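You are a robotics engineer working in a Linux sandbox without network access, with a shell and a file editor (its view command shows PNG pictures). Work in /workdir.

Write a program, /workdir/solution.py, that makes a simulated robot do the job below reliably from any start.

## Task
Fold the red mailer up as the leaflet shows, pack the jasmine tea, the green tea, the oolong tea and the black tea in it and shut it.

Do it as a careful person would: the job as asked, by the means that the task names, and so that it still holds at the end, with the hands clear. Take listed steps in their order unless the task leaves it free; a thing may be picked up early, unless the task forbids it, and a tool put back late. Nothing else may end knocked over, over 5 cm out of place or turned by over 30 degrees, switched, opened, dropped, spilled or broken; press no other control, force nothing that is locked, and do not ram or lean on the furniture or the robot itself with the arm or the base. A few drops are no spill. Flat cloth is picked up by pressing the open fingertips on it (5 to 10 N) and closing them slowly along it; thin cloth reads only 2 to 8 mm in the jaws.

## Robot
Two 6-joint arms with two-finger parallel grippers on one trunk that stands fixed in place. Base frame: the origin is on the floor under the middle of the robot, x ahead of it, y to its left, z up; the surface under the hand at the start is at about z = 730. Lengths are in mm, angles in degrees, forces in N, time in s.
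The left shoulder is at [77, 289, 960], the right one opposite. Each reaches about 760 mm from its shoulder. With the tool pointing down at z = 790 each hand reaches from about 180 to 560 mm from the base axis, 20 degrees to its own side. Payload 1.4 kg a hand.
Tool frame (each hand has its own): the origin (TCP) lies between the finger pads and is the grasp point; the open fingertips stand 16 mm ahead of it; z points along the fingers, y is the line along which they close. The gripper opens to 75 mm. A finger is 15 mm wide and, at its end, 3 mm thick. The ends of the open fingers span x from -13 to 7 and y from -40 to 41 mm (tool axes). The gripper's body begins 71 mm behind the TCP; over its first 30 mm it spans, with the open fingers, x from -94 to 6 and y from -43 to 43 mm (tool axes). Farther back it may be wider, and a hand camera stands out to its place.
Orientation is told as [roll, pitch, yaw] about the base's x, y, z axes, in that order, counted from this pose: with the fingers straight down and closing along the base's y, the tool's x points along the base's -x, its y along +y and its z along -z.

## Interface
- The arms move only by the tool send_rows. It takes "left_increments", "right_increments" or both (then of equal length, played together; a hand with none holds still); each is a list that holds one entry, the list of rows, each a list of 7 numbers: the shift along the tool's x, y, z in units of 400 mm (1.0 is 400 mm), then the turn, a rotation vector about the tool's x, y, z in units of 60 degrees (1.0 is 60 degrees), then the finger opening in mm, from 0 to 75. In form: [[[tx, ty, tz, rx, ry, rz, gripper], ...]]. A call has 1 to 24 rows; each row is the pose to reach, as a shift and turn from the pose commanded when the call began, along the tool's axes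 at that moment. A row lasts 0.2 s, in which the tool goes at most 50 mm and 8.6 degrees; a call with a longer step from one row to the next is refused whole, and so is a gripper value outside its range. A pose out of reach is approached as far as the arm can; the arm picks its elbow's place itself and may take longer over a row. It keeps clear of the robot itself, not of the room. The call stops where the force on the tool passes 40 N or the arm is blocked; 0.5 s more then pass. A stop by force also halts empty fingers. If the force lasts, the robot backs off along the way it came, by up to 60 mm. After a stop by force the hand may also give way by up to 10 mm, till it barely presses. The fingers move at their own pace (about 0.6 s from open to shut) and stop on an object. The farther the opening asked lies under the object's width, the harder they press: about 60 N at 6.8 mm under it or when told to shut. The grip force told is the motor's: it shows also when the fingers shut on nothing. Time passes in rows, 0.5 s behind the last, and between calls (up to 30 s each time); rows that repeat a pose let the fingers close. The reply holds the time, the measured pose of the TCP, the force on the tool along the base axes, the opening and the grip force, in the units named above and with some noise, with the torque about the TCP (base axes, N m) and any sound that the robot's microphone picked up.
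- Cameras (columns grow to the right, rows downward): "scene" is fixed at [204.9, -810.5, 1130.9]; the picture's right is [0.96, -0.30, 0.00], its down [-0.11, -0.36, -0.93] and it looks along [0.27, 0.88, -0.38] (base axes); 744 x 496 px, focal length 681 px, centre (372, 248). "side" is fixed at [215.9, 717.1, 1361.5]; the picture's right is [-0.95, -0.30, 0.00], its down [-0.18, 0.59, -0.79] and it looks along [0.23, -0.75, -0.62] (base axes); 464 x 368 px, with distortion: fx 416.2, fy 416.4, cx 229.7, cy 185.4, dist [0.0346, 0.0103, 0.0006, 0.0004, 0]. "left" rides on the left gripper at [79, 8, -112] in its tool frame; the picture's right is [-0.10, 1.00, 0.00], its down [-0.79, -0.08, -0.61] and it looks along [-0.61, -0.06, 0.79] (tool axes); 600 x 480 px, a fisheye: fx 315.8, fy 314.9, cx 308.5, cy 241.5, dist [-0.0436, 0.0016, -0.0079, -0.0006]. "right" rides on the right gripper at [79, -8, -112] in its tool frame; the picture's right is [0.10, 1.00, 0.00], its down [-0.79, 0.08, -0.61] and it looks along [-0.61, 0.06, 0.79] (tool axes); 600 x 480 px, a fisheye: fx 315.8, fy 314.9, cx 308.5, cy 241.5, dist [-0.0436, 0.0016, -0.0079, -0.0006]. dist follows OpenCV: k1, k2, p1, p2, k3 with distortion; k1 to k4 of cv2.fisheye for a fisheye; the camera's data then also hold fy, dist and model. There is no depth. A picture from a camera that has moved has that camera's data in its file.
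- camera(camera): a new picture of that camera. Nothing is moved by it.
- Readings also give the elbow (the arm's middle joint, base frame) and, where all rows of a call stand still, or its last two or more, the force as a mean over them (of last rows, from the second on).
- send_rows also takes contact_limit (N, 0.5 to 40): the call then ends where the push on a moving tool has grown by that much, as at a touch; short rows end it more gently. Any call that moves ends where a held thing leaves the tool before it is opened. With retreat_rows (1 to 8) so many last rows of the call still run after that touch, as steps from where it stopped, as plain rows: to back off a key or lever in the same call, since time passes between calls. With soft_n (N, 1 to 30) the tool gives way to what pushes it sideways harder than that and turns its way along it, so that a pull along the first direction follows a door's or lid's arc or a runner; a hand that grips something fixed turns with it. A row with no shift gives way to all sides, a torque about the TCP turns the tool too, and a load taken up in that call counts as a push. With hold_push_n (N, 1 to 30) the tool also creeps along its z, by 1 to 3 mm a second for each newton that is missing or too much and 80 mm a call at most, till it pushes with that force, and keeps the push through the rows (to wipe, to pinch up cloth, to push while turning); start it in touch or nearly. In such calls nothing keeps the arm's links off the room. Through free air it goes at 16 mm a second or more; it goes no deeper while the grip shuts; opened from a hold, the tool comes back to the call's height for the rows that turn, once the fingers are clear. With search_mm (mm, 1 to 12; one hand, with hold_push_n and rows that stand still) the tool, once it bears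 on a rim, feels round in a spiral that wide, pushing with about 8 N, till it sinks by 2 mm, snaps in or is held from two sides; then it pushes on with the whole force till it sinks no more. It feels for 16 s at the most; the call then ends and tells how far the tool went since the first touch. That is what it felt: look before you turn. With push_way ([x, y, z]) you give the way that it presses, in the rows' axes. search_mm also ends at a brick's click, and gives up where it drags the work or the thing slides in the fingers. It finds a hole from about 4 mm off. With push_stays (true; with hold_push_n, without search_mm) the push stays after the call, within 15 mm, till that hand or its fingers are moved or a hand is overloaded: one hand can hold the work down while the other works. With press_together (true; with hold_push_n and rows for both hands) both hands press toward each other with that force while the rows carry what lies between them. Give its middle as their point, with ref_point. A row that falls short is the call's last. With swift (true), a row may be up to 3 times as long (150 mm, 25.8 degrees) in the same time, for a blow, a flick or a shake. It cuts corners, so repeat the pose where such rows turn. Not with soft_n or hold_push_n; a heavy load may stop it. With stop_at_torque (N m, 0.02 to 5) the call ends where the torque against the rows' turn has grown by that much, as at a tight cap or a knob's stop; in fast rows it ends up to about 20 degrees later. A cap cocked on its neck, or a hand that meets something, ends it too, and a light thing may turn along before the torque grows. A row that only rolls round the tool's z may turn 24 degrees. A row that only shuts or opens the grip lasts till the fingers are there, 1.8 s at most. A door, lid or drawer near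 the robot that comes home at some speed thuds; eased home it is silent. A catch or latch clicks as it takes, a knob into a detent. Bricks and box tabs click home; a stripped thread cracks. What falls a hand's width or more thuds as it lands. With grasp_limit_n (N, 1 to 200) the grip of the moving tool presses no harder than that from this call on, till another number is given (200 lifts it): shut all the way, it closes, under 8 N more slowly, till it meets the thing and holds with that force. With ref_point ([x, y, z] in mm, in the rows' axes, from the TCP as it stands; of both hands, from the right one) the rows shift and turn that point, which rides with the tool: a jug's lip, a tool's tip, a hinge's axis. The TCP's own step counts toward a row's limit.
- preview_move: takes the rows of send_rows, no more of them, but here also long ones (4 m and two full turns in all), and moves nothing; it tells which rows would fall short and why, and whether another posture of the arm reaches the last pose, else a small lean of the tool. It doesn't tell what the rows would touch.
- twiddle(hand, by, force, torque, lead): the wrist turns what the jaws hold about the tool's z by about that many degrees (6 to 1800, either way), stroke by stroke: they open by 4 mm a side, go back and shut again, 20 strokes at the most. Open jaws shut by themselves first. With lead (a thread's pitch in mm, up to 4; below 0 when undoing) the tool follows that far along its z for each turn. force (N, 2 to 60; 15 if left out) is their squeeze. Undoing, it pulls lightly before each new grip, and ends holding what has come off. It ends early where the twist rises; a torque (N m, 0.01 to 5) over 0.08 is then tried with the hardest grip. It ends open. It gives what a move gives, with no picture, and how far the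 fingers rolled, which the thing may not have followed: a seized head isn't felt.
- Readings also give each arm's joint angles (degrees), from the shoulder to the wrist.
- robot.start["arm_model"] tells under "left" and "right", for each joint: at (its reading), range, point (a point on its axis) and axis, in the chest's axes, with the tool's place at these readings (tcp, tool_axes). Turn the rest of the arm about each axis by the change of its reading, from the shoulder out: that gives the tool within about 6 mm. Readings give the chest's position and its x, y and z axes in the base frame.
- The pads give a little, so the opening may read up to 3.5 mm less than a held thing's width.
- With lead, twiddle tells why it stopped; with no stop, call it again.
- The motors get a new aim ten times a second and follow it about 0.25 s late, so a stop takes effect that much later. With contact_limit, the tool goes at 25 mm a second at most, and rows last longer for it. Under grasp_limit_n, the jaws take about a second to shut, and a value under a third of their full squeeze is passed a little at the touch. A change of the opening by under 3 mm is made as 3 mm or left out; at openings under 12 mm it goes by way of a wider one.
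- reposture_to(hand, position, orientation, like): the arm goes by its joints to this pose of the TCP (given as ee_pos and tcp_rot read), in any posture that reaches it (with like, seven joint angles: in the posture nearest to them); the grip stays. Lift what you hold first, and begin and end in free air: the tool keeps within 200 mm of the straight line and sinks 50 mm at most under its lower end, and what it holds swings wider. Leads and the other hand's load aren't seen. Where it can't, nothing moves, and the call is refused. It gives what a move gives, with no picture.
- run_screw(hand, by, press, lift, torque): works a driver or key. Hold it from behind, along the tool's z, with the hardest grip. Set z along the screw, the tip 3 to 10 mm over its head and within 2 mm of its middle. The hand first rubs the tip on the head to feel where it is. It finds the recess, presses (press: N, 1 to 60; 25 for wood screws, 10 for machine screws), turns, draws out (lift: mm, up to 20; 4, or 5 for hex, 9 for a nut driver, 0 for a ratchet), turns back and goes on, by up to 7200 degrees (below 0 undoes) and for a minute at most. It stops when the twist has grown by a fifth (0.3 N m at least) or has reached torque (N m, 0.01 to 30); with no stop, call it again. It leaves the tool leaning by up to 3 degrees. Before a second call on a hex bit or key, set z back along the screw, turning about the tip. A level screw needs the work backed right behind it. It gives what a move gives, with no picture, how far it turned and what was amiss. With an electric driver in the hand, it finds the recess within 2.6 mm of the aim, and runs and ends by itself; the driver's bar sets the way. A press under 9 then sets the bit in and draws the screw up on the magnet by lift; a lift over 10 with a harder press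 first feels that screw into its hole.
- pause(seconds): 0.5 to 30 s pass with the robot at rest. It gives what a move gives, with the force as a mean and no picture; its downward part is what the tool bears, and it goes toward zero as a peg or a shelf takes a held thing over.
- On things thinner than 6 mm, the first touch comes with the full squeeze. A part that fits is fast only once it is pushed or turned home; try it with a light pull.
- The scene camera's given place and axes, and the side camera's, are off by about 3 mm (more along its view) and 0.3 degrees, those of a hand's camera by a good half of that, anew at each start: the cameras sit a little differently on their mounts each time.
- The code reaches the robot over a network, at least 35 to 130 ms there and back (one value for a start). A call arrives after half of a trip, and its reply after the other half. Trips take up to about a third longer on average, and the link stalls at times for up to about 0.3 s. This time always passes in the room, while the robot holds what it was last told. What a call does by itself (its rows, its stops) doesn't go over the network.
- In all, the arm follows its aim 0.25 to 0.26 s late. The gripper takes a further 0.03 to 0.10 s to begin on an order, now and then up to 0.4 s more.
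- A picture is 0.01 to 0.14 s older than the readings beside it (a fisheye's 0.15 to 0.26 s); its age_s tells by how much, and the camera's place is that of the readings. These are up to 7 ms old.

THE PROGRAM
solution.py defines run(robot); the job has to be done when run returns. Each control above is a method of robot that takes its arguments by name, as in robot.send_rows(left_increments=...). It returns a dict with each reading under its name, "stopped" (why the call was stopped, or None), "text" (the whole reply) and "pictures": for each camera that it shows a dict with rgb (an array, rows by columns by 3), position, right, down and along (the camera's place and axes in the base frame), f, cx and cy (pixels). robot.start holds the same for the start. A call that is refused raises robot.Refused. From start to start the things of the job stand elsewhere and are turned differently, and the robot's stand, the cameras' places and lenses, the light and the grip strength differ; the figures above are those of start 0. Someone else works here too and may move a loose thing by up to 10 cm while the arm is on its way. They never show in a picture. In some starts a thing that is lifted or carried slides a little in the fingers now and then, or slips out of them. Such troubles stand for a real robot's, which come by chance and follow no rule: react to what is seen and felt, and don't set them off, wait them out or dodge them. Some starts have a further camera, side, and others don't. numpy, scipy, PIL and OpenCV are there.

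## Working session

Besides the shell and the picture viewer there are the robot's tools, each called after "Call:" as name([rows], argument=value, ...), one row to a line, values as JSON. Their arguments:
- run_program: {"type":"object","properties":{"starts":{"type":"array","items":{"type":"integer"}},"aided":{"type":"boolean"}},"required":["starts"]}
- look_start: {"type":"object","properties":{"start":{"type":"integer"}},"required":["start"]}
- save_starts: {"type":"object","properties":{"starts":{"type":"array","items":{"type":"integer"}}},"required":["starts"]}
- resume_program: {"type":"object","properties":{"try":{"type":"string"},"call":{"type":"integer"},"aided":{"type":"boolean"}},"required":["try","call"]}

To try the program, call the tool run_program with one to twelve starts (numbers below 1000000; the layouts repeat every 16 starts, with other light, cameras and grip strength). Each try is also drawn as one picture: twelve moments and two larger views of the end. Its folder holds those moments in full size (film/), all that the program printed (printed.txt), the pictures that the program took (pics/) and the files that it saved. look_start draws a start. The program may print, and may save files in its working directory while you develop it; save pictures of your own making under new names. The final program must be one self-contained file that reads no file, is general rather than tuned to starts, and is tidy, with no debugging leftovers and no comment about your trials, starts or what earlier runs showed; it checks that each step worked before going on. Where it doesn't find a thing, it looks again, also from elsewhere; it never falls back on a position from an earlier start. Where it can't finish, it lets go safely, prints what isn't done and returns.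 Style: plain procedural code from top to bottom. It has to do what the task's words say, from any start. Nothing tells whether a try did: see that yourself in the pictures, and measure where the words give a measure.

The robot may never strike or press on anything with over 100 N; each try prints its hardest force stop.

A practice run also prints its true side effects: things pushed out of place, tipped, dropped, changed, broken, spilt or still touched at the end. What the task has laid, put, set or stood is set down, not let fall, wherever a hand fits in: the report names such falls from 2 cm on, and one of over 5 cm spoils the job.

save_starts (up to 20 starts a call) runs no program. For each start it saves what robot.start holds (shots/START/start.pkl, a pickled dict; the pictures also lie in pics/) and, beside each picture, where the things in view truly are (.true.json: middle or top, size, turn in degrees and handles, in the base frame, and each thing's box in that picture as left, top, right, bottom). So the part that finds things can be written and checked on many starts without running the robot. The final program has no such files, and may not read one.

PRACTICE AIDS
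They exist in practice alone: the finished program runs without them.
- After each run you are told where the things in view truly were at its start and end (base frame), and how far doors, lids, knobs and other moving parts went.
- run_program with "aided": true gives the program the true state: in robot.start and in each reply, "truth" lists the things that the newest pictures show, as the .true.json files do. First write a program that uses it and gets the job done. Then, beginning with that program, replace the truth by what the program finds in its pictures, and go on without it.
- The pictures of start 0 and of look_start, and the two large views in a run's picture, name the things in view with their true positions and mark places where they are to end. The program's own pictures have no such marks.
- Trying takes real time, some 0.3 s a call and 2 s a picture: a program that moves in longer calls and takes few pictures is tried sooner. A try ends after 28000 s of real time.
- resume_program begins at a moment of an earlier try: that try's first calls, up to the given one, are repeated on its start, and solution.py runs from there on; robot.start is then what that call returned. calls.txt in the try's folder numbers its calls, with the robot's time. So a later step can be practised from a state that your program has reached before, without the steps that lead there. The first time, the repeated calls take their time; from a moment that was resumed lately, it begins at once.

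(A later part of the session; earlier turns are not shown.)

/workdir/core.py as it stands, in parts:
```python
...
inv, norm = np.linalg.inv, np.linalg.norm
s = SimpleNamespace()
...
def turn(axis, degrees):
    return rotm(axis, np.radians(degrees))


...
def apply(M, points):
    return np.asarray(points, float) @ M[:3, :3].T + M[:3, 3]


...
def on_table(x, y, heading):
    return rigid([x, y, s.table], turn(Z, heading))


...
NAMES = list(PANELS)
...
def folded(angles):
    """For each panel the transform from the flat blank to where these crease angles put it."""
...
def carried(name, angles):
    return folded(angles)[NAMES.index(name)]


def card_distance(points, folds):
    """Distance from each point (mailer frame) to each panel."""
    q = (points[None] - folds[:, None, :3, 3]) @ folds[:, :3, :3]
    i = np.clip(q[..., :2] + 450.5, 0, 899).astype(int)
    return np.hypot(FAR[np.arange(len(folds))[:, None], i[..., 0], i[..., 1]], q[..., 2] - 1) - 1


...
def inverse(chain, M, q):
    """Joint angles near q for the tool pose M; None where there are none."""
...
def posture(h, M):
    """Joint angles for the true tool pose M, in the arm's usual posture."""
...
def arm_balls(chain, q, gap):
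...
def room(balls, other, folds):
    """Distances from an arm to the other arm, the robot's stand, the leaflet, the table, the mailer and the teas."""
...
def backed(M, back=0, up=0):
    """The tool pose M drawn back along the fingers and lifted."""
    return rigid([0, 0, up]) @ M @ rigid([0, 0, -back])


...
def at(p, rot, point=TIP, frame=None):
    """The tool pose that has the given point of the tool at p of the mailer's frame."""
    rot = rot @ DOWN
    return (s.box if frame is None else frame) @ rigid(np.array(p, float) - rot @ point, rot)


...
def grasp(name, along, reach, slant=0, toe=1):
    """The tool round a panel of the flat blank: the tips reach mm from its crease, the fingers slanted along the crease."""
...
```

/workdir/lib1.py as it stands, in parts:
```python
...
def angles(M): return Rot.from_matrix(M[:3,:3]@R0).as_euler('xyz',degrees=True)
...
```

View /workdir/runs/095_start6/film.png

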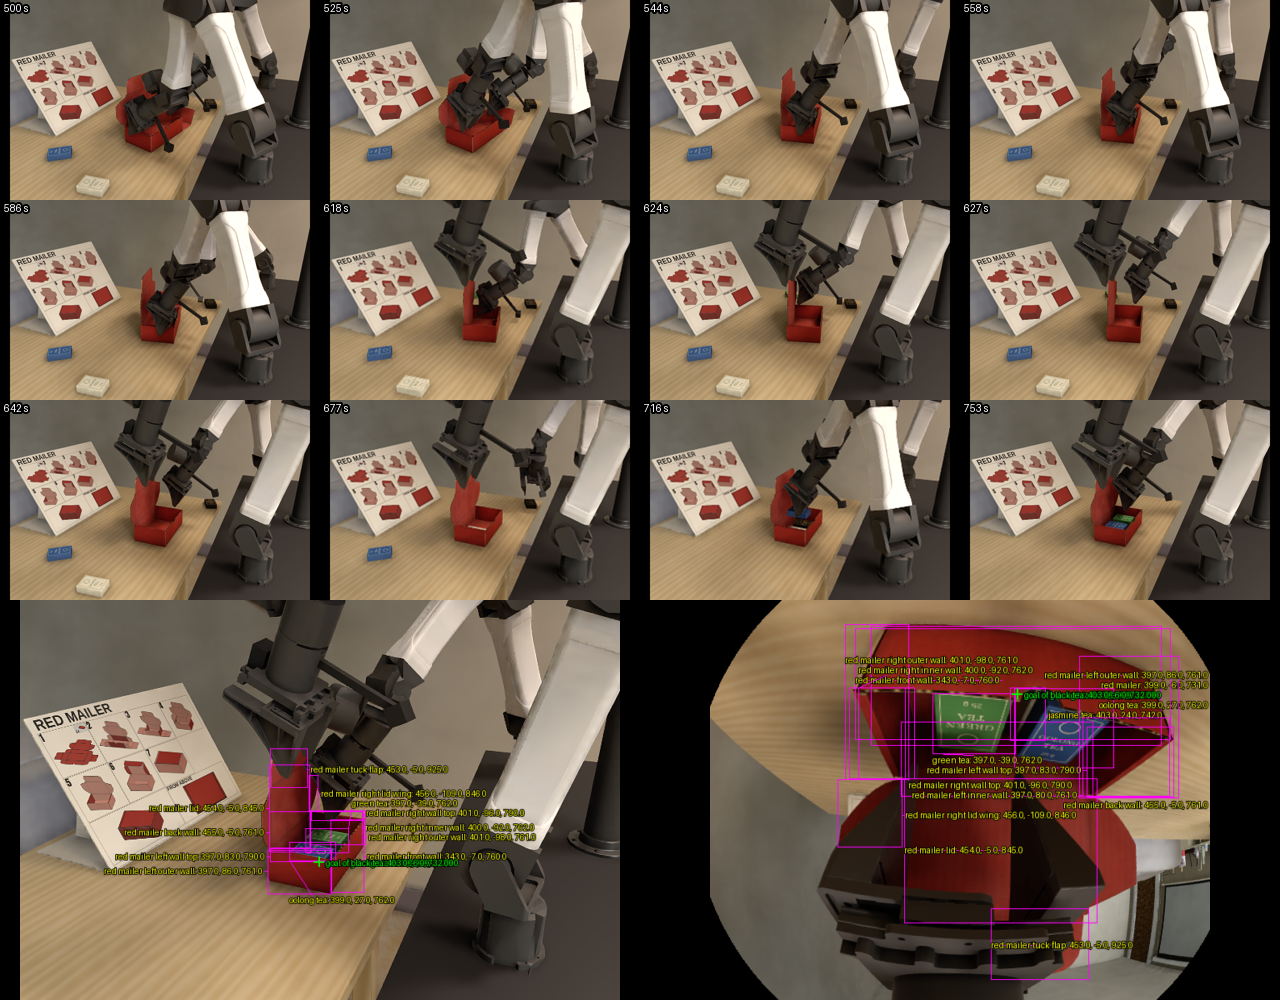

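```bash
cd /workdir; python -c "
from PIL import Image
im=Image.open('start0/pics/000_scene.png'); print(im.size)"; cat tmp/tune.py | head -50
```

```text
(744, 496)
from f8 import *
def posecost(h,M,A,gap,name,other,q=None,cap=20):
    a=s.arm[h]; W=s.box@M
    q=posture(h,W) if q is None else inverse(a.true,W,q)
    if q is None: return None,{'ik':-60}
    d={'joint':spare(a,q)-4,'reach':(np.degrees(q[2])-40)*.8}
    b=arm_balls(a.true,q,gap); fing=np.arange(len(b))<42; P=apply(inv(s.box),b[:,:3])
    F=folded(A); D=card_distance(P,F)-b[:,3]
    k=NAMES.index(name)
    loc=apply(inv(F[k]),P); D[k]=np.where(fing,np.where(b[:,3]>3.3,D[k]*2+14,99),D[k])
    D[:,fing]+=np.clip(10-b[fing,3]*1.2,0,8)
    j=np.clip(loc[:,:2]+450.5,0,899).astype(int); ins=(FAR[k][j[:,0],j[:,1]]<b[:,3])&fing
    d['lead']=24-2*((loc[ins,2]+b[ins,3]).max() if ins.any() else 0)
    i=D.min(1).argmin(); d[NAMES[i]]=D.min()
    d['tab']=(P[:,2]-b[:,3]+np.where(b[:,3]<4,8,0)).min()
    d['plat']=(np.hypot(np.maximum(b[:,0]-170,0),np.maximum(b[:,2]-850,0))-b[:,3]).min()-8
    d['leaf']=(650+.4*P[:,2]-b[:,0]-b[:,3]).min()-8
    if other is not None: d['arm']=ball_gap(b,other)-15
    return q,d
def pathcost(h,name,along,r,table,base,other,gap=0,point=TIP,show=False):
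    _,p,dd,_=PANELS[name]; spot=np.array([*p,-1.])+np.array([*dd,0])*r+np.abs([dd[1],dd[0],0])*along
    keys=[(a,pointing(*k)) for a,k in table]; q=None; c=0; worst=(99,)
    for (a,A),(b,B) in zip(keys,keys[1:]):
        rot=np.degrees(norm(rotvec(A.T@B))); c+=(rot/60)**2
        n=int(max(rot/7,abs(b-a)/14))+1
        for t in np.arange(q is not None,n+1)/n:
            ang={**base,name:a+(b-a)*t}
            q,d=posecost(h,at(apply(carried(name,ang),spot),A@unrotvec(rotvec(A.T@B)*t),point,I),ang,gap,name,other,q)
            c+=sum(np.exp(np.minimum(-(v-12)/5,12)) for v in d.values())*3/n
            k=min(d,key=d.get); worst=min(worst,(round(float(d[k]),1),k,round(ang[name])))
            if q is None: return 1e7,worst
    return c,worst
def tune(h,name,along,r,table,base,other,gap=0,point=TIP):
    x=np.array([k for _,k in table],float); angs=[a for a,_ in table]
    f=lambda x:pathcost(h,name,along,r,list(zip(angs,x)),base,other,gap,point)
    c,w=f(x)
    for step in (15,15,10,5,5):
        for i in range(len(x)):
            for j in range(3):
                for sg in (1,-1):
                    y=x.copy(); y[i,j]+=sg*step
                    if not 0<=y[i,1]<=75: continue
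                    c2,w2=f(y)
                    if c2<c: x,c,w=y,c2,w2; break
    return round(c,1),w,[(a,tuple(int(v) for v in k)) for a,k in zip(angs,x)]

def multi(h,name,along,r,angs,base,other,top=3,gap=0,point=TIP):
    out=[]
    for k in cands+[(az,65,sp) for az in range(-120,121,30) for sp in range(-150,151,30)]:
        out.append((pathcost(h,name,along,r,[(angs[0],k),(angs[-1],k)],base,other,gap,point)[0],k))
```

```bash
cd /workdir; cat > tmp/geo2.py <<'E'
import sys; sys.path.insert(0,'/workdir')
import pickle,core
from core import *
np.set_printoptions(precision=0,suppress=True,linewidth=200)
def load(f):
    s.__dict__.update(pickle.load(open('/workdir/'+f,'rb')))
def margins(h,poses,angles,gap,other=None,skip=(),minr=4):
    "worst margins along poses; angles: dict or list of dicts"
    a=s.arm[h]; q=None; W={}
    for i,M in enumerate(poses):
        A=angles[i] if isinstance(angles,list) else angles
        g=gap[i] if isinstance(gap,list) else gap
        q=posture(h,M) if q is None else inverse(a.true,M,q)
        if q is None: return {'ik':-99}
        b=arm_balls(a.true,q,g); F=folded(A); d=room(b,np.zeros((1,4)) if other is None else other,F)
        d={k:v for k,v in d.items() if not k.endswith('tea') and k!='mailer'}
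        sp=np.degrees(np.minimum(q-a.range[:,0],a.range[:,1]-q))
        for j in range(6): d['j%d'%(j+1)]=sp[j]
        d['reach']=np.degrees(q[2])-40
        D=card_distance(apply(inv(s.box),b[:,:3]),F)-b[:,3]
        for k,n in enumerate(NAMES):
            d[n]=D[k][b[:,3]>8].min()+8 if n in skip else D[k].min()
        for k,v in d.items(): W[k]=min(W.get(k,999),v)
    return W
def worst(W,n=4): return ' '.join('%s:%.0f'%(k.replace(' ','_'),v) for k,v in sorted(W.items(),key=lambda kv:kv[1])[:n])
def holder(h,M,gap=7): return arm_balls(s.arm[h].true,posture(h,M),gap)
E
cat > tmp/t1.py <<'E'
from geo2 import *
load('runs/095_start6/c493.pkl'); print({k:round(v) for k,v in s.angles.items()})
base={**s.angles,'back':90,'front':90,'lid':0}
out=[]
for x,y,hd in product((380,400),(-40,0,40),(0,12,24)):
  s.box=on_table(x,y,hd); other=holder(R,at([0,-89,35],turn(Y,-35)))
  for slant,toe in product((-45,-60,-75,-90),(1,-1)):
    G=grasp('tuck',55,24,slant,toe)
    A=[{**base,'tuck':t} for t in range(0,151,15)]
    P=[s.box@carried('tuck',a)@G for a in A]
    W=margins(L,[backed(P[0],45)]+P,A[:1]+A,[36]+[2]*len(A),other,('tuck',))
    out.append((min(W.values()),x,y,hd,slant,toe,worst(W)))
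for o in sorted(out,reverse=True)[:12]: print(*o[1:])
E
cd tmp; OMP_NUM_THREADS=1 python t1.py
```

```text
{'left inner': 95, 'left top': 85, 'right inner': 95, 'right top': 85, 'left wing': 14, 'back': 89, 'lid': 3, 'front': 85, 'left front ear': 90, 'right front ear': 90, 'left back ear': 90, 'right back ear': 90, 'left outer': 90, 'right outer': 90}
400 40 0 -90 -1 j6:-28 j4:-14 left_wing:-10 j5:-3
400 -40 0 -75 1 j4:-28 j6:-15 left_wing:-11 lid:-5
380 40 0 -90 -1 j6:-28 j4:-18 left_wing:-10 j5:-3
380 -40 0 -75 1 j4:-31 j6:-16 left_wing:-11 lid:-5
400 0 0 -90 -1 j6:-31 left_wing:-10 j4:-9 lid:-0
380 0 0 -90 -1 j6:-32 j4:-13 left_wing:-10 lid:-0
400 -40 0 -90 -1 j6:-32 left_wing:-10 j4:-6 lid:-0
380 -40 0 -90 -1 j6:-32 left_wing:-10 j4:-10 lid:-0
400 40 12 -90 -1 j6:-33 j4:-19 left_wing:-10 lid:-0
380 40 12 -90 -1 j6:-33 j4:-24 left_wing:-10 lid:-0
400 0 12 -90 -1 j6:-33 j4:-17 left_wing:-10 lid:-0
380 0 12 -90 -1 j6:-33 j4:-22 left_wing:-10 lid:-0
```

```bash
cd /workdir; ls; wc -l src/*.py; cat src/a_math.py src/b_model.py
```

```text
__pycache__
build.py
core.py
dev.py
dry.py
exp.py
geo.py
kin0.py
lib0.py
lib1.py
old
pics
runs
shots
solution.py
src
start0
steps.py
tmp
vis0.py
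   92 src/a_math.py
   91 src/b_model.py
  392 src/c_arm.py
  281 src/d_see.py
  203 src/e_job.py
  459 src/f_steps.py
 1518 total
import re
from itertools import product
from types import SimpleNamespace

import cv2
import numpy as np
from scipy.optimize import least_squares
from scipy.spatial.transform import Rotation

L, R = 'left', 'right'
HANDS = (L, R)
SIDE = {L: 1, R: -1}
OTHER = {L: R, R: L}
X, Y, Z = np.eye(3)
DOWN = np.diag([-1., 1, -1])
TIP, THROAT = (2, 0, 16), (13, 0, -72)
inv, norm = np.linalg.inv, np.linalg.norm
s = SimpleNamespace()


class Trouble(Exception):
    """A move could not be made as planned."""


# ---------------------------------------------------------------- poses

def rotm(axis, angle):
    K = np.array([[0, -axis[2], axis[1]], [axis[2], 0, -axis[0]], [-axis[1], axis[0], 0]])
    return np.eye(3) + np.sin(angle) * K + (1 - np.cos(angle)) * K @ K


def turn(axis, degrees):
    return rotm(axis, np.radians(degrees))


def rotvec(M):
    v = np.array([M[2, 1] - M[1, 2], M[0, 2] - M[2, 0], M[1, 0] - M[0, 1]]) / 2
    n = norm(v)
    return v if n < 1e-9 else v / n * np.arctan2(n, (np.trace(M[:3, :3]) - 1) / 2)


def unrotvec(v):
    n = norm(v)
    return rotm(v / n, n) if n > 1e-12 else np.eye(3)


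def rigid(p, rot=np.eye(3)):
    M = np.eye(4)
    M[:3, :3], M[:3, 3] = rot, p
    return M


def twist(x):
    return rigid(x[:3], unrotvec(x[3:]))


def square(rot):
    U, _, V = np.linalg.svd(rot)
    return U @ V


def apply(M, points):
    return np.asarray(points, float) @ M[:3, :3].T + M[:3, 3]


def between(A, B, t):
    return rigid(A[:3, 3] + (B[:3, 3] - A[:3, 3]) * t, A[:3, :3] @ unrotvec(rotvec(A[:3, :3].T @ B[:3, :3]) * t))


def apart(A, B):
    return norm(A[:3, 3] - B[:3, 3]), np.degrees(norm(rotvec(A[:3, :3].T @ B[:3, :3])))


def on_table(x, y, heading):
    return rigid([x, y, s.table], turn(Z, heading))


def heading(M):
    return np.degrees(np.arctan2(M[1, 0], M[0, 0]))


def wrap(degrees, period=360):
    return (degrees + period / 2) % period - period / 2


def cos(degrees):
    return np.cos(np.radians(degrees))


def sin(degrees):
    return np.sin(np.radians(degrees))


# ---------------------------------------------------------------- the mailer
# Its frame has the origin under the middle of the floor, x toward the lid and z up.
# A panel is (parent, point of its crease, direction away from the crease, outline when flat).

def mailer_panels():
    def whole(half):
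        return half + [(u, -v) for u, v in half[::-1]]

    panels = {
        'floor': (None, None, None, whole([(-56, 92), (56, 92)])),
        'front': ('floor', (-56, 0), (-1, 0), whole([(-56, 90), (-114.5, 90), (-114.5, 10), (-111.5, 7), (-104.5, 2)])),
        'back': ('floor', (56, 0), (1, 0), whole([(56, 90), (114.7, 90)])),
        'lid': ('back', (114.7, 0), (1, 0), whole([(114.7, 83.3), (224, 83.3)])),
        'tuck': ('lid', (224, 0), (1, 0), whole([(224, 78.5), (258, 78.5), (265, 77), (272, 72.5), (276, 66), (277.5, 58)]))}
    ear = [(59, 89), (112.5, 89), (111, 116), (97, 141.3), (62, 141.3), (59, 138)]
    wing = [(118.5, 82), (120, 93), (125, 103), (135, 114), (148, 123.5), (163, 132.5), (202.5, 132.5), (218.5, 84), (218.5, 82)]
    for side, g in SIDE.items():
        for name, parent, crease, outline in (
                ('front ear', 'front', 89, [(-u, v) for u, v in ear]),
                ('back ear', 'back', 89, ear),
                ('outer', 'floor', 92, [(-57, 92), (57, 92), (57, 150.5), (-57, 150.5)]),
                ('top', side + ' outer', 150.5, [(-55, 150.5), (55, 150.5), (55, 156.3), (-55, 156.3)]),
                ('inner', side + ' top', 156.3, [(-53.5, 156.3), (53.5, 156.3), (50.7, 213.3), (-50.7, 213.3)]),
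                ('wing', 'lid', 82, wing)):
            panels[f'{side} {name}'] = (parent, (0, g * crease), (0, g), [(u, g * v) for u, v in outline])
    return panels


def flat_maps():
    """Maps of the flat blank, a pixel to the mm: which panel lies there, and how far each panel is."""
    label = np.full((900, 900), 255, np.uint8)
    far = []
    for k, panel in enumerate(PANELS.values()):
        mask = np.zeros((900, 900), np.uint8)
        cv2.fillPoly(mask, [np.int32((np.array(panel[3])[:, ::-1] + 450) * 16)], 1, shift=4)
        label[mask > 0] = k
        far.append(cv2.distanceTransform(1 - mask, cv2.DIST_L2, 5))
    return label, np.array(far)


def rim_points():
    """Points round every panel: panel number, place, outward normal, and whether the card is cut there."""
    out = []
    for k, panel in enumerate(PANELS.values()):
        A = np.array(panel[3], float)
        B = np.roll(A, -1, 0)
        sense = np.sign((A[:, 0] * B[:, 1] - A[:, 1] * B[:, 0]).sum())
        for a, b in zip(A, B):
            count = int(norm(b - a) / 5)
            n = np.array([b[1] - a[1], a[0] - b[0]]) * sense / norm(b - a)
            for t in (np.arange(count) + .5) / max(count, 1):
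                p = a + (b - a) * t
                out.append([k, *p, 1, *n, 0, LABEL[tuple(np.int32(p + n * 1.4 + 450.5))] in (255, k)])
    out = np.array(out)
    return out[:, 0].astype(int), out[:, 1:4], out[:, 4:7], out[:, 7] > 0


PANELS = mailer_panels()
NAMES = list(PANELS)
LABEL, FAR = flat_maps()
RIM_PANEL, RIM_POINT, RIM_NORMAL, RIM_CUT = rim_points()
CREASE = dict(front=1.6, back=1.6, lid=1.5, tuck=1.4, ear=.47, wing=.9, outer=1)  # N mm to the degree
TEA = np.array([46., 70, 20])
# Colours as tint() gives them, counted from the table's: mean and spread.
TABLE_TINT = (0, 0, -.1), (.04, .055, .25)
TEA_TINT = {'jasmine tea': ((-.1, .14, .35), (.05, .07, .25)), 'green tea': ((-.5, -.22, -.2), (.18, .22, .7)),
            'oolong tea': ((-.46, .62, -.4), (.18, .2, .7)), 'black tea': ((.04, -.05, -1.3), (.2, .22, .3))}


def folded(angles):
    """For each panel the transform from the flat blank to where these crease angles put it."""
    out = {}
    for name, (parent, p, d, _) in PANELS.items():
        out[name] = out[parent] if parent else np.eye(4)
        if parent and angles.get(name):
            rot, p = turn([d[1], -d[0], 0], angles[name]), np.array([*p, 1.])
            out[name] = out[parent] @ rigid(p - rot @ p, rot)
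    return np.array(list(out.values()))


def carried(name, angles):
    return folded(angles)[NAMES.index(name)]


def card_distance(points, folds):
    """Distance from each point (mailer frame) to each panel."""
    q = (points[None] - folds[:, None, :3, 3]) @ folds[:, :3, :3]
    i = np.clip(q[..., :2] + 450.5, 0, 899).astype(int)
    return np.hypot(FAR[np.arange(len(folds))[:, None], i[..., 0], i[..., 1]], q[..., 2] - 1) - 1
```

```bash
cd /workdir; cat src/c_arm.py
```

```text
# ---------------------------------------------------------------- the arms

JOINTS = [0, 1, 3, 4, 5, 6]
STIFFNESS = np.array([80, 80, 80, 10, 10, 10.])
PLAY = np.radians([.18, 0, 0, 0, .13, .1])
SAG = np.radians([0, 0, .1, .3, .1, 0])
FINGER = np.array([(5.5, 14.5), (-1.5, 14.5), (5, 5), (-10, 5), (4, -5), (-8, -5), (-18, -5), (3, -15), (-12, -15), (-26, -15),
                   (2, -27), (-18, -27), (-38, -27), (0, -39), (-25, -39), (-55, -39), (-2, -51), (-25, -51), (-50, -51),
                   (-75, -48), (-95, -51)])
PALM = np.array([(x, y, -76, 16) for x in (-80, -56, -32, -8) for y in (-30, 0, 30)] + [(-72, 0, -98, 18)]
                + [(-44, 0, z, 31) for z in (-100, -125, -150)] + [(15, 0, -122, 8), (45, 0, -122, 8), (85, 0, -120, 22)])


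def read_chain(start, h):
    m = start['arm_model'][h]
    chest = rigid(np.round(start['chest position']), square(np.array(start['chest axes']).T))
    axes = np.array(m['axis'])[JOINTS] @ chest[:3, :3].T
    return SimpleNamespace(zero=np.radians(m['at'])[JOINTS], points=apply(chest, m['point'])[JOINTS],
                           axes=axes / norm(axes, axis=1)[:, None],
                           tool=chest @ rigid(m['tcp'], square(np.array(m['tool_axes']).T)))


def corrected(chain, offsets, base):
    return SimpleNamespace(zero=chain.zero - offsets, points=apply(base, chain.points),
                           axes=chain.axes @ base[:3, :3].T, tool=base @ chain.tool)


def forward(chain, q):
    """Tool pose, and the places and directions of the joint axes."""
    rot, shift, points, axes = np.eye(3), np.zeros(3), [], []
    for axis, point, angle in zip(chain.axes, chain.points, q - chain.zero):
        axes.append(rot @ axis)
        points.append(rot @ point + shift)
        step = rotm(axis, angle)
        shift = shift + rot @ (point - step @ point)
        rot = rot @ step
    return rigid(shift, rot) @ chain.tool, np.array(points), np.array(axes)


def jacobian(chain, q):
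    M, points, axes = forward(chain, q)
    return M, np.vstack([np.cross(axes, M[:3, 3] - points).T, axes.T])


def inverse(chain, M, q):
    """Joint angles near q for the tool pose M; None where there are none."""
    weight = np.array([1, 1, 1, 200, 200, 200.])
    for _ in range(30):
        F, J = jacobian(chain, q)
        e = np.r_[M[:3, 3] - F[:3, 3], rotvec(M[:3, :3] @ F[:3, :3].T)] * weight
        if np.abs(e).max() < .02:
            return q
        J = J * weight[:, None]
        d = np.linalg.solve(J.T @ J + np.eye(6) * 4, J.T @ e)
        q = q + d * min(1, .4 / np.abs(d).max())
    return None


def gravity(chain, q):
    """Torque (N m) of the arm's weight about each joint."""
    M, P, axes = forward(chain, q)
    centres = np.array([(P[1] + P[2]) / 2, (P[2] + P[3]) / 2, P[4], M[:3] @ [-35, 0, -110, 1]])
    masses = np.array([1.2, 1, .8, 1]) * (np.arange(6)[:, None] <= [1, 2, 3, 5])
    return -np.cross(axes, masses @ centres - masses.sum(1)[:, None] * P)[:, 2] / 102


def spare(a, q):
    """Degrees left to the nearest joint limit."""
    return -99 if q is None else np.degrees(np.minimum(q - a.range[:, 0], a.range[:, 1] - q)).min()


def posture(h, M):
    """Joint angles for the true tool pose M, in the arm's usual posture."""
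    a = s.arm[h]
    wrist = M[:3] @ [-44, 0, -150, 1] - a.read.points[0]
    q = np.radians([0, 35, 95, 45, 90, 0])
    q[0] = -np.arctan2(wrist[1], wrist[0])
    F, _, axes = forward(a.true, q)
    q[5] = np.clip(rotvec(M[:3, :3] @ F[:3, :3].T) @ axes[5], -2, 2)
    return inverse(a.true, M, q)


def within_limits(h, q):
    """Joint angles that keep the fingertips where q has them, with the wrist turned back from its limits."""
    a = s.arm[h]
    if spare(a, q) < -12:
        raise Trouble(f'the {h} hand cannot take that pose')
    goal, kept = apply(forward(a.true, q)[0], TIP), np.clip(q, *(a.range + np.radians([4.5, -4.5])).T)
    for _ in range(4 * (kept != q).any()):
        M, points, axes = forward(a.true, kept)
        kept[:3] += np.linalg.solve(np.cross(axes[:3], apply(M, TIP) - points[:3]).T, goal - apply(M, TIP))
    return kept


def hand_balls(gap):
    """Balls (x, y, z, radius) that fill the gripper and its camera, in the tool frame."""
    r = np.minimum((3 + (14.5 - FINGER[:, 1]) * .28) / 2, np.interp(FINGER[:, 0], [-95, -50], [6, 11]))
    rails = [(x, g * max(54 - gap / 2, 30), -78, 8) for x in (-6, -82) for g in (-1, 1)]
    return np.vstack([np.c_[FINGER[:, 0], g * (gap / 2 + r), FINGER[:, 1], r] for g in (-1, 1)] + [PALM, rails])


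def arm_balls(chain, q, gap):
    M, P, axes = forward(chain, q)
    hand = hand_balls(gap)
    out = axes[4] * np.sign(axes[4] @ (P[4] - P[5]))
    links = [(*(P[4] + out * k), 31) for k in (-35, -5, 20)] + [(*((P[3] + P[4]) / 2), 35)]
    links += [(*(P[3] + (P[2] - P[3]) * k), 42) for k in np.linspace(0, 1, 6)]
    return np.vstack([np.c_[apply(M, hand[:, :3]), hand[:, 3]], links])


def balls_now(h):
    a = s.arm[h]
    return arm_balls(a.true, a.q, a.gap)


def ball_gap(A, B):
    return (norm(A[:, None, :3] - B[None, :, :3], axis=2) - A[:, None, 3] - B[None, :, 3]).min()


def room(balls, other, folds):
    """Distances from an arm to the other arm, the robot's stand, the leaflet, the table, the mailer and the teas."""
    p, r = balls[:, :3], balls[:, 3]
    height = p[:, 2] - s.table
    out = {'arm': ball_gap(balls, other) - 10,
           'stand': (np.hypot(np.maximum(p[:, 0] - 170, 0), np.maximum(p[:, 2] - 850, 0)) - r).min(),
           'leaflet': (s.far + .4 * height - p[:, 0] - r).min(),
           'table': (height - r).min(),
           'mailer': (card_distance(apply(inv(s.box), p), folds) - r).min()}
    for name, place in s.teas.items():
        out[name] = (norm(np.maximum(np.abs(apply(inv(place), p) - [0, 0, 10]) - TEA / 2, 0), axis=1) - r).min()
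    return out


def ease(h, poses, gap=40, but=None):
    """How well an arm takes these poses: the least of the degrees to a joint's limit and the mm to anything in the way."""
    a, q, least = s.arm[h], None, 99
    for M in poses:
        q = posture(h, M) if q is None else inverse(a.true, M, q)
        if spare(a, q) < 0:
            return -99
        gaps = room(arm_balls(a.true, q, gap), np.zeros((1, 4)), np.eye(4)[None])
        least = min(least, spare(a, q), np.degrees(q[2]) - 38, gaps['stand'], gaps['leaflet'],
                    *(gaps[name] + 9 for name in s.teas if name != but))
    return least


# ---------------------------------------------------------------- talking to the robot

def reading(reply, h):
    rot = Rotation.from_euler('xyz', reply[h + '_tcp_rot'], degrees=True).as_matrix()
    return rigid(reply[h + '_ee_pos'], rot @ DOWN)


def camera_pose(picture):
    return rigid(picture['position'], square(np.stack([picture[k] for k in ('right', 'down', 'along')], 1)))


def note(reply):
    """Keep the reply, and where the joints truly stand, with their play and sag."""
    s.reply = reply
    s.heard += reply['text'].lower().count('click')
    for h, a in s.arm.items():
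        rough = np.radians(reply[h + '_joint angles'])[JOINTS]
        q = inverse(a.read, reading(reply, h), rough)
        q = rough if q is None else q
        a.play = np.clip(a.play - (q - a.motors), -PLAY, PLAY)
        a.motors = q
        a.q = q + a.play + SAG * gravity(a.read, q)


def call(name, **arguments):
    try:
        reply = getattr(s.robot, name)(**arguments)
    except s.robot.Refused as refusal:
        raise Trouble(f'{name} was refused: {refusal}')
    if name != 'camera':
        note(reply)
    return reply


def tool(h):
    return forward(s.arm[h].true, s.arm[h].q)[0]


def tip(h, point=TIP):
    """Where a point of the tool is, in the mailer's frame."""
    return apply(inv(s.box) @ tool(h), point)


def rest(h, lift=0):
    """Drop the push of a hand and make its commanded pose known again."""
    a = s.arm[h]
    M = rigid([0, 0, lift]) @ reading(s.reply, h)
    call('reposture_to', hand=h, position=M[:3, 3].tolist(),
         orientation=Rotation.from_matrix(M[:3, :3] @ DOWN).as_euler('xyz', degrees=True).tolist())
    a.command, a.aim, a.aim_q, a.force, a.way, a.lost = M, tool(h), a.q, np.zeros(3), np.zeros(6), False


def begin(robot):
    start = robot.start
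    s.robot, s.arm, s.heard, s.table, s.angles, s.teas, s.sightings = robot, {}, 0, 730., {}, {}, []
    s.far, s.curled, s.latched, s.packed = 650, set(), set(), set()
    s.fixed = {c: camera_pose(p) for c, p in start['pictures'].items() if c not in HANDS}
    for h in HANDS:
        chain, mount = read_chain(start, h), inv(reading(start, h)) @ camera_pose(start['pictures'][h])
        s.arm[h] = SimpleNamespace(read=chain, true=chain, range=np.radians(start['arm_model'][h]['range'])[JOINTS],
                                   motors=np.radians(start[h + '_joint angles'])[JOINTS], play=np.zeros(6),
                                   gap=start[h + '_finger_gap'], lever=TIP, holds=None, told_mount=mount, mount=mount)
    note(start)
    for h in HANDS:
        rest(h)


def send(plans, **options):
    """Turn planned joint angles into rows and send them."""
    poses = [{h: (forward(s.arm[h].read, row.told)[0], row.gap) for h, row in zip(plans, rows)} for rows in zip(*plans.values())]
    while poses:
        rows, last = [], {h: s.arm[h].command for h in plans}
        for i, pose in enumerate(poses):
            parts = int(max(max(np.divide(apart(last[h], pose[h][0]), (48, 8.3))) for h in plans)) + 1
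            rows += [(i + (k + 1) // parts, {h: (between(last[h], M, (k + 1) / parts), gap) for h, (M, gap) in pose.items()})
                     for k in range(parts)]
            last = {h: pose[h][0] for h in plans}
        rows, arguments = rows[:24], {}
        for h in plans:
            steps = [(inv(s.arm[h].command) @ row[h][0], row[h][1]) for _, row in rows]
            arguments[h + '_increments'] = [[[*(D[:3, 3] / 400).tolist(), *(np.degrees(rotvec(D)) / 60).tolist(), float(gap)]
                                             for D, gap in steps]]
        reply = call('send_rows', **arguments, **options)
        parted = re.search(r'stopped in row (\d+).*left the tool', reply['text'])
        done, end = rows[min(int(parted[1]), len(rows)) - 1 if parted else -1]
        for h in plans:
            s.arm[h].command, s.arm[h].gap = end[h][0], end[h][1]
        idle = {h: a.command for h, a in s.arm.items() if h not in plans and a.force.any()}
        if reply['stopped']:
            for h, a in s.arm.items():
                a.command = reading(reply, h)
        if 'short by' in reply['text'] or reply['stopped'] and (not parted or any(s.arm[h].holds for h in plans)):
            for h in plans:
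                s.arm[h].lost = True
            raise Trouble(f"the move ended early: {reply['stopped'] or 'out of reach'}")
        for h, M in idle.items() if parted else ():
            send({h: [SimpleNamespace(told=inverse(s.arm[h].read, M, s.arm[h].motors), gap=s.arm[h].gap)]})
        poses = poses[min(done, len(poses) - 1) if parted else done:]


def plan(h, path, gaps=None, forces=None, hold=1, lever=None, against=None):
    """Commands that lead the tool through true poses. They run ahead by the joints' friction, by the forces wanted at
    the tool's point lever, and by what it takes to withstand the pushes (place, force) listed in against."""
    a = s.arm[h]
    count = len(path)
    lever = a.lever if lever is None else lever

    def per_row(value, now):
        value = np.array(now if value is None else value, float)
        if value.ndim == np.ndim(now):
            value = np.linspace(now, value, count + 1)[1:]
        return list(value) + [value[-1]] * (count + hold - len(value))

    q, rows = a.aim_q, []
    since, way = q if a.force.any() else a.q, a.way
    for i, (M, gap, force) in enumerate(zip(list(path) + [path[-1]] * hold, per_row(gaps, a.gap), per_row(forces, a.force))):
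        q = within_limits(h, inverse(a.true, M, q))
        moving = np.abs(q - since) > np.radians(.12)
        way = np.where(moving, np.sign(q - since), way * (.6 if i < count else 1))
        since = np.where(moving, q, since)
        load = gravity(a.true, q)
        friction = np.radians([.4, .35, .3, .9, .95, 1] + np.abs(load) * [0, .1, .11, .25, 1, 0])
        wrench = np.r_[force, np.cross(M[:3, :3] @ lever, force)]
        if against:
            place, push = against[min(i, count - 1)]
            wrench -= np.r_[push, np.cross(place - M[:3, 3], push)]
        told = q - SAG * load + way * (friction + PLAY) + jacobian(a.true, q)[1].T @ wrench / 1000 / STIFFNESS
        told = np.clip(told, *(a.range + np.radians([1.3, -1.3])).T)
        rows.append(SimpleNamespace(aim=M, q=q, told=told, gap=gap, force=force, lever=lever, way=way))
    return rows


def play(plans, **options):
    """Run the plans of one hand or of both."""
    for i in range(len(next(iter(plans.values())))):
        true, told = [], []
        for h, a in s.arm.items():
            row = plans[h][i] if h in plans else SimpleNamespace(q=a.q, told=a.motors, gap=a.gap)
            true.append(arm_balls(a.true, row.q, row.gap))
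            told.append(arm_balls(a.read, row.told, row.gap))
        if min(ball_gap(*true), ball_gap(*told) + 15) < 3:
            raise Trouble('the hands would meet')
    send(plans, **options)
    for h, rows in plans.items():
        a, end = s.arm[h], rows[-1]
        a.aim, a.aim_q, a.force, a.lever, a.way = end.aim, end.q, end.force, end.lever, end.way


def follow(h, path, gaps=None, forces=None, hold=1, lever=None, **options):
    play({h: plan(h, path, gaps, forces, hold, lever)}, **options)


def go(h, *poses, step=30, gap=None, force=None, hold=1, **options):
    """Straight moves through the poses, at most step mm to a row."""
    path, A = [], s.arm[h].aim
    for B in poses:
        count = int(max(np.divide(apart(A, B), (step, 6)))) + 1
        path += [between(A, B, (i + 1) / count) for i in range(count)]
        A = B
    follow(h, path, gap, force, hold, **options)


def backed(M, back=0, up=0):
    """The tool pose M drawn back along the fingers and lifted."""
    return rigid([0, 0, up]) @ M @ rigid([0, 0, -back])


def travel(h, M, gap=None, hold=2):
    """A free move to M by way of the joints, round whatever is known to be in the way."""
    a = s.arm[h]
    gap = a.gap if gap is None else gap
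    other, folds = balls_now(OTHER[h]), folded(s.angles)
    first, last = a.aim_q, within_limits(h, posture(h, M))
    if norm(first - last) < .01 and gap == a.gap:
        return

    def free(q):
        balls = arm_balls(a.true, q, max(gap, a.gap, 46 * bool(a.holds)))
        if a.holds:
            corners = apply(forward(a.true, q)[0] @ inv(a.holds[1]), [(x, y, 10) for x in (-13, 13) for y in (-25, 0, 25)])
            balls = np.vstack([balls, np.c_[corners, np.full(6, 12)]])
        return np.array(list(room(balls, other, folds).values()))

    def leg(p, q, step):
        count = int(max(np.divide(apart(forward(a.true, p)[0], forward(a.true, q)[0]), (step, step / 6)).max(),
                        np.degrees(np.abs(q - p).max()) * 6 / step)) + 1
        return list(np.linspace(p, q, count + 1)[1:])

    ends = [(forward(a.true, q)[0], free(q)) for q in (first, last)]

    def passable(p, q):
        for k in leg(p, q, 18)[::-1]:
            here = forward(a.true, k)[0]
            need = np.minimum(20, np.min([gaps - 2 + .1 * apart(end, here)[0] for end, gaps in ends], 0))
            if (free(k) < need).any():
                return False
        return True

    def detours(end):
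        poses = [backed(end, back, up) for back, up in ((0, 30), (40, 0), (20, 60), (80, 0), (50, 110), (120, 40), (0, 170))]
        return [q for q in (posture(h, P) for P in poses) if spare(a, q) > 4]

    route = [first, last]
    if not passable(first, last):
        outs = [first] + [q for q in detours(ends[0][0]) if passable(first, q)]
        ins = [last] + [q for q in detours(ends[1][0]) if passable(q, last)]
        pairs = sorted(((p, q) for p in outs for q in ins), key=lambda pq: norm(pq[0] - first) + norm(pq[1] - last))
        route = next(([first, p, q, last] for p, q in pairs if passable(p, q)), None)
        for height in (900, 970):
            for y in (150, 300, 420):
                via = posture(h, rigid([360, SIDE[h] * y, height], turn(Y, -20) @ DOWN)) if route is None else None
                p = None if via is None else next((p for p in outs if passable(p, via)), None)
                q = None if p is None else next((q for q in ins if passable(via, q)), None)
                route = route if q is None else [first, p, via, q, last]
        if route is None:
            raise Trouble(f'no free way for the {h} hand')
    joints = [k for p, q in zip(route, route[1:]) if p is not q for k in leg(p, q, 40) + [q]]
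    follow(h, [forward(a.true, q)[0] for q in joints], gap, np.zeros(3), hold)


def attitude(h, yaw=0, pitch=0, lean=0):
    """Yaw turns the fingers' sloping side inward, pitch points them toward that side, lean points them inward."""
    return turn(Z, -SIDE[h] * yaw) @ turn(Y, -pitch) @ turn(X, -SIDE[h] * lean)


def at(p, rot, point=TIP, frame=None):
    """The tool pose that has the given point of the tool at p of the mailer's frame."""
    rot = rot @ DOWN
    return (s.box if frame is None else frame) @ rigid(np.array(p, float) - rot @ point, rot)


def pointing(azimuth, tilt, spin=0):
    """The fingers tilted from straight down toward an azimuth, after a spin about the vertical."""
    return turn(Z, azimuth) @ turn(Y, -tilt) @ turn(Z, spin - azimuth)



def grasp(name, along, reach, slant=0, toe=1):
    """The tool round a panel of the flat blank: the tips reach mm from its crease, the fingers slanted along the crease."""
    _, p, d, _ = PANELS[name]
    d = np.array([*d, 0.])
    e = np.abs(np.cross(Z, d))
    x, z = -toe * (e * cos(slant) + d * sin(slant)), e * sin(slant) - d * cos(slant)
    rot = np.stack([x, np.cross(z, x), z], 1)
    return rigid([*p, 1] + d * reach + e * along - rot @ TIP, rot)
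```

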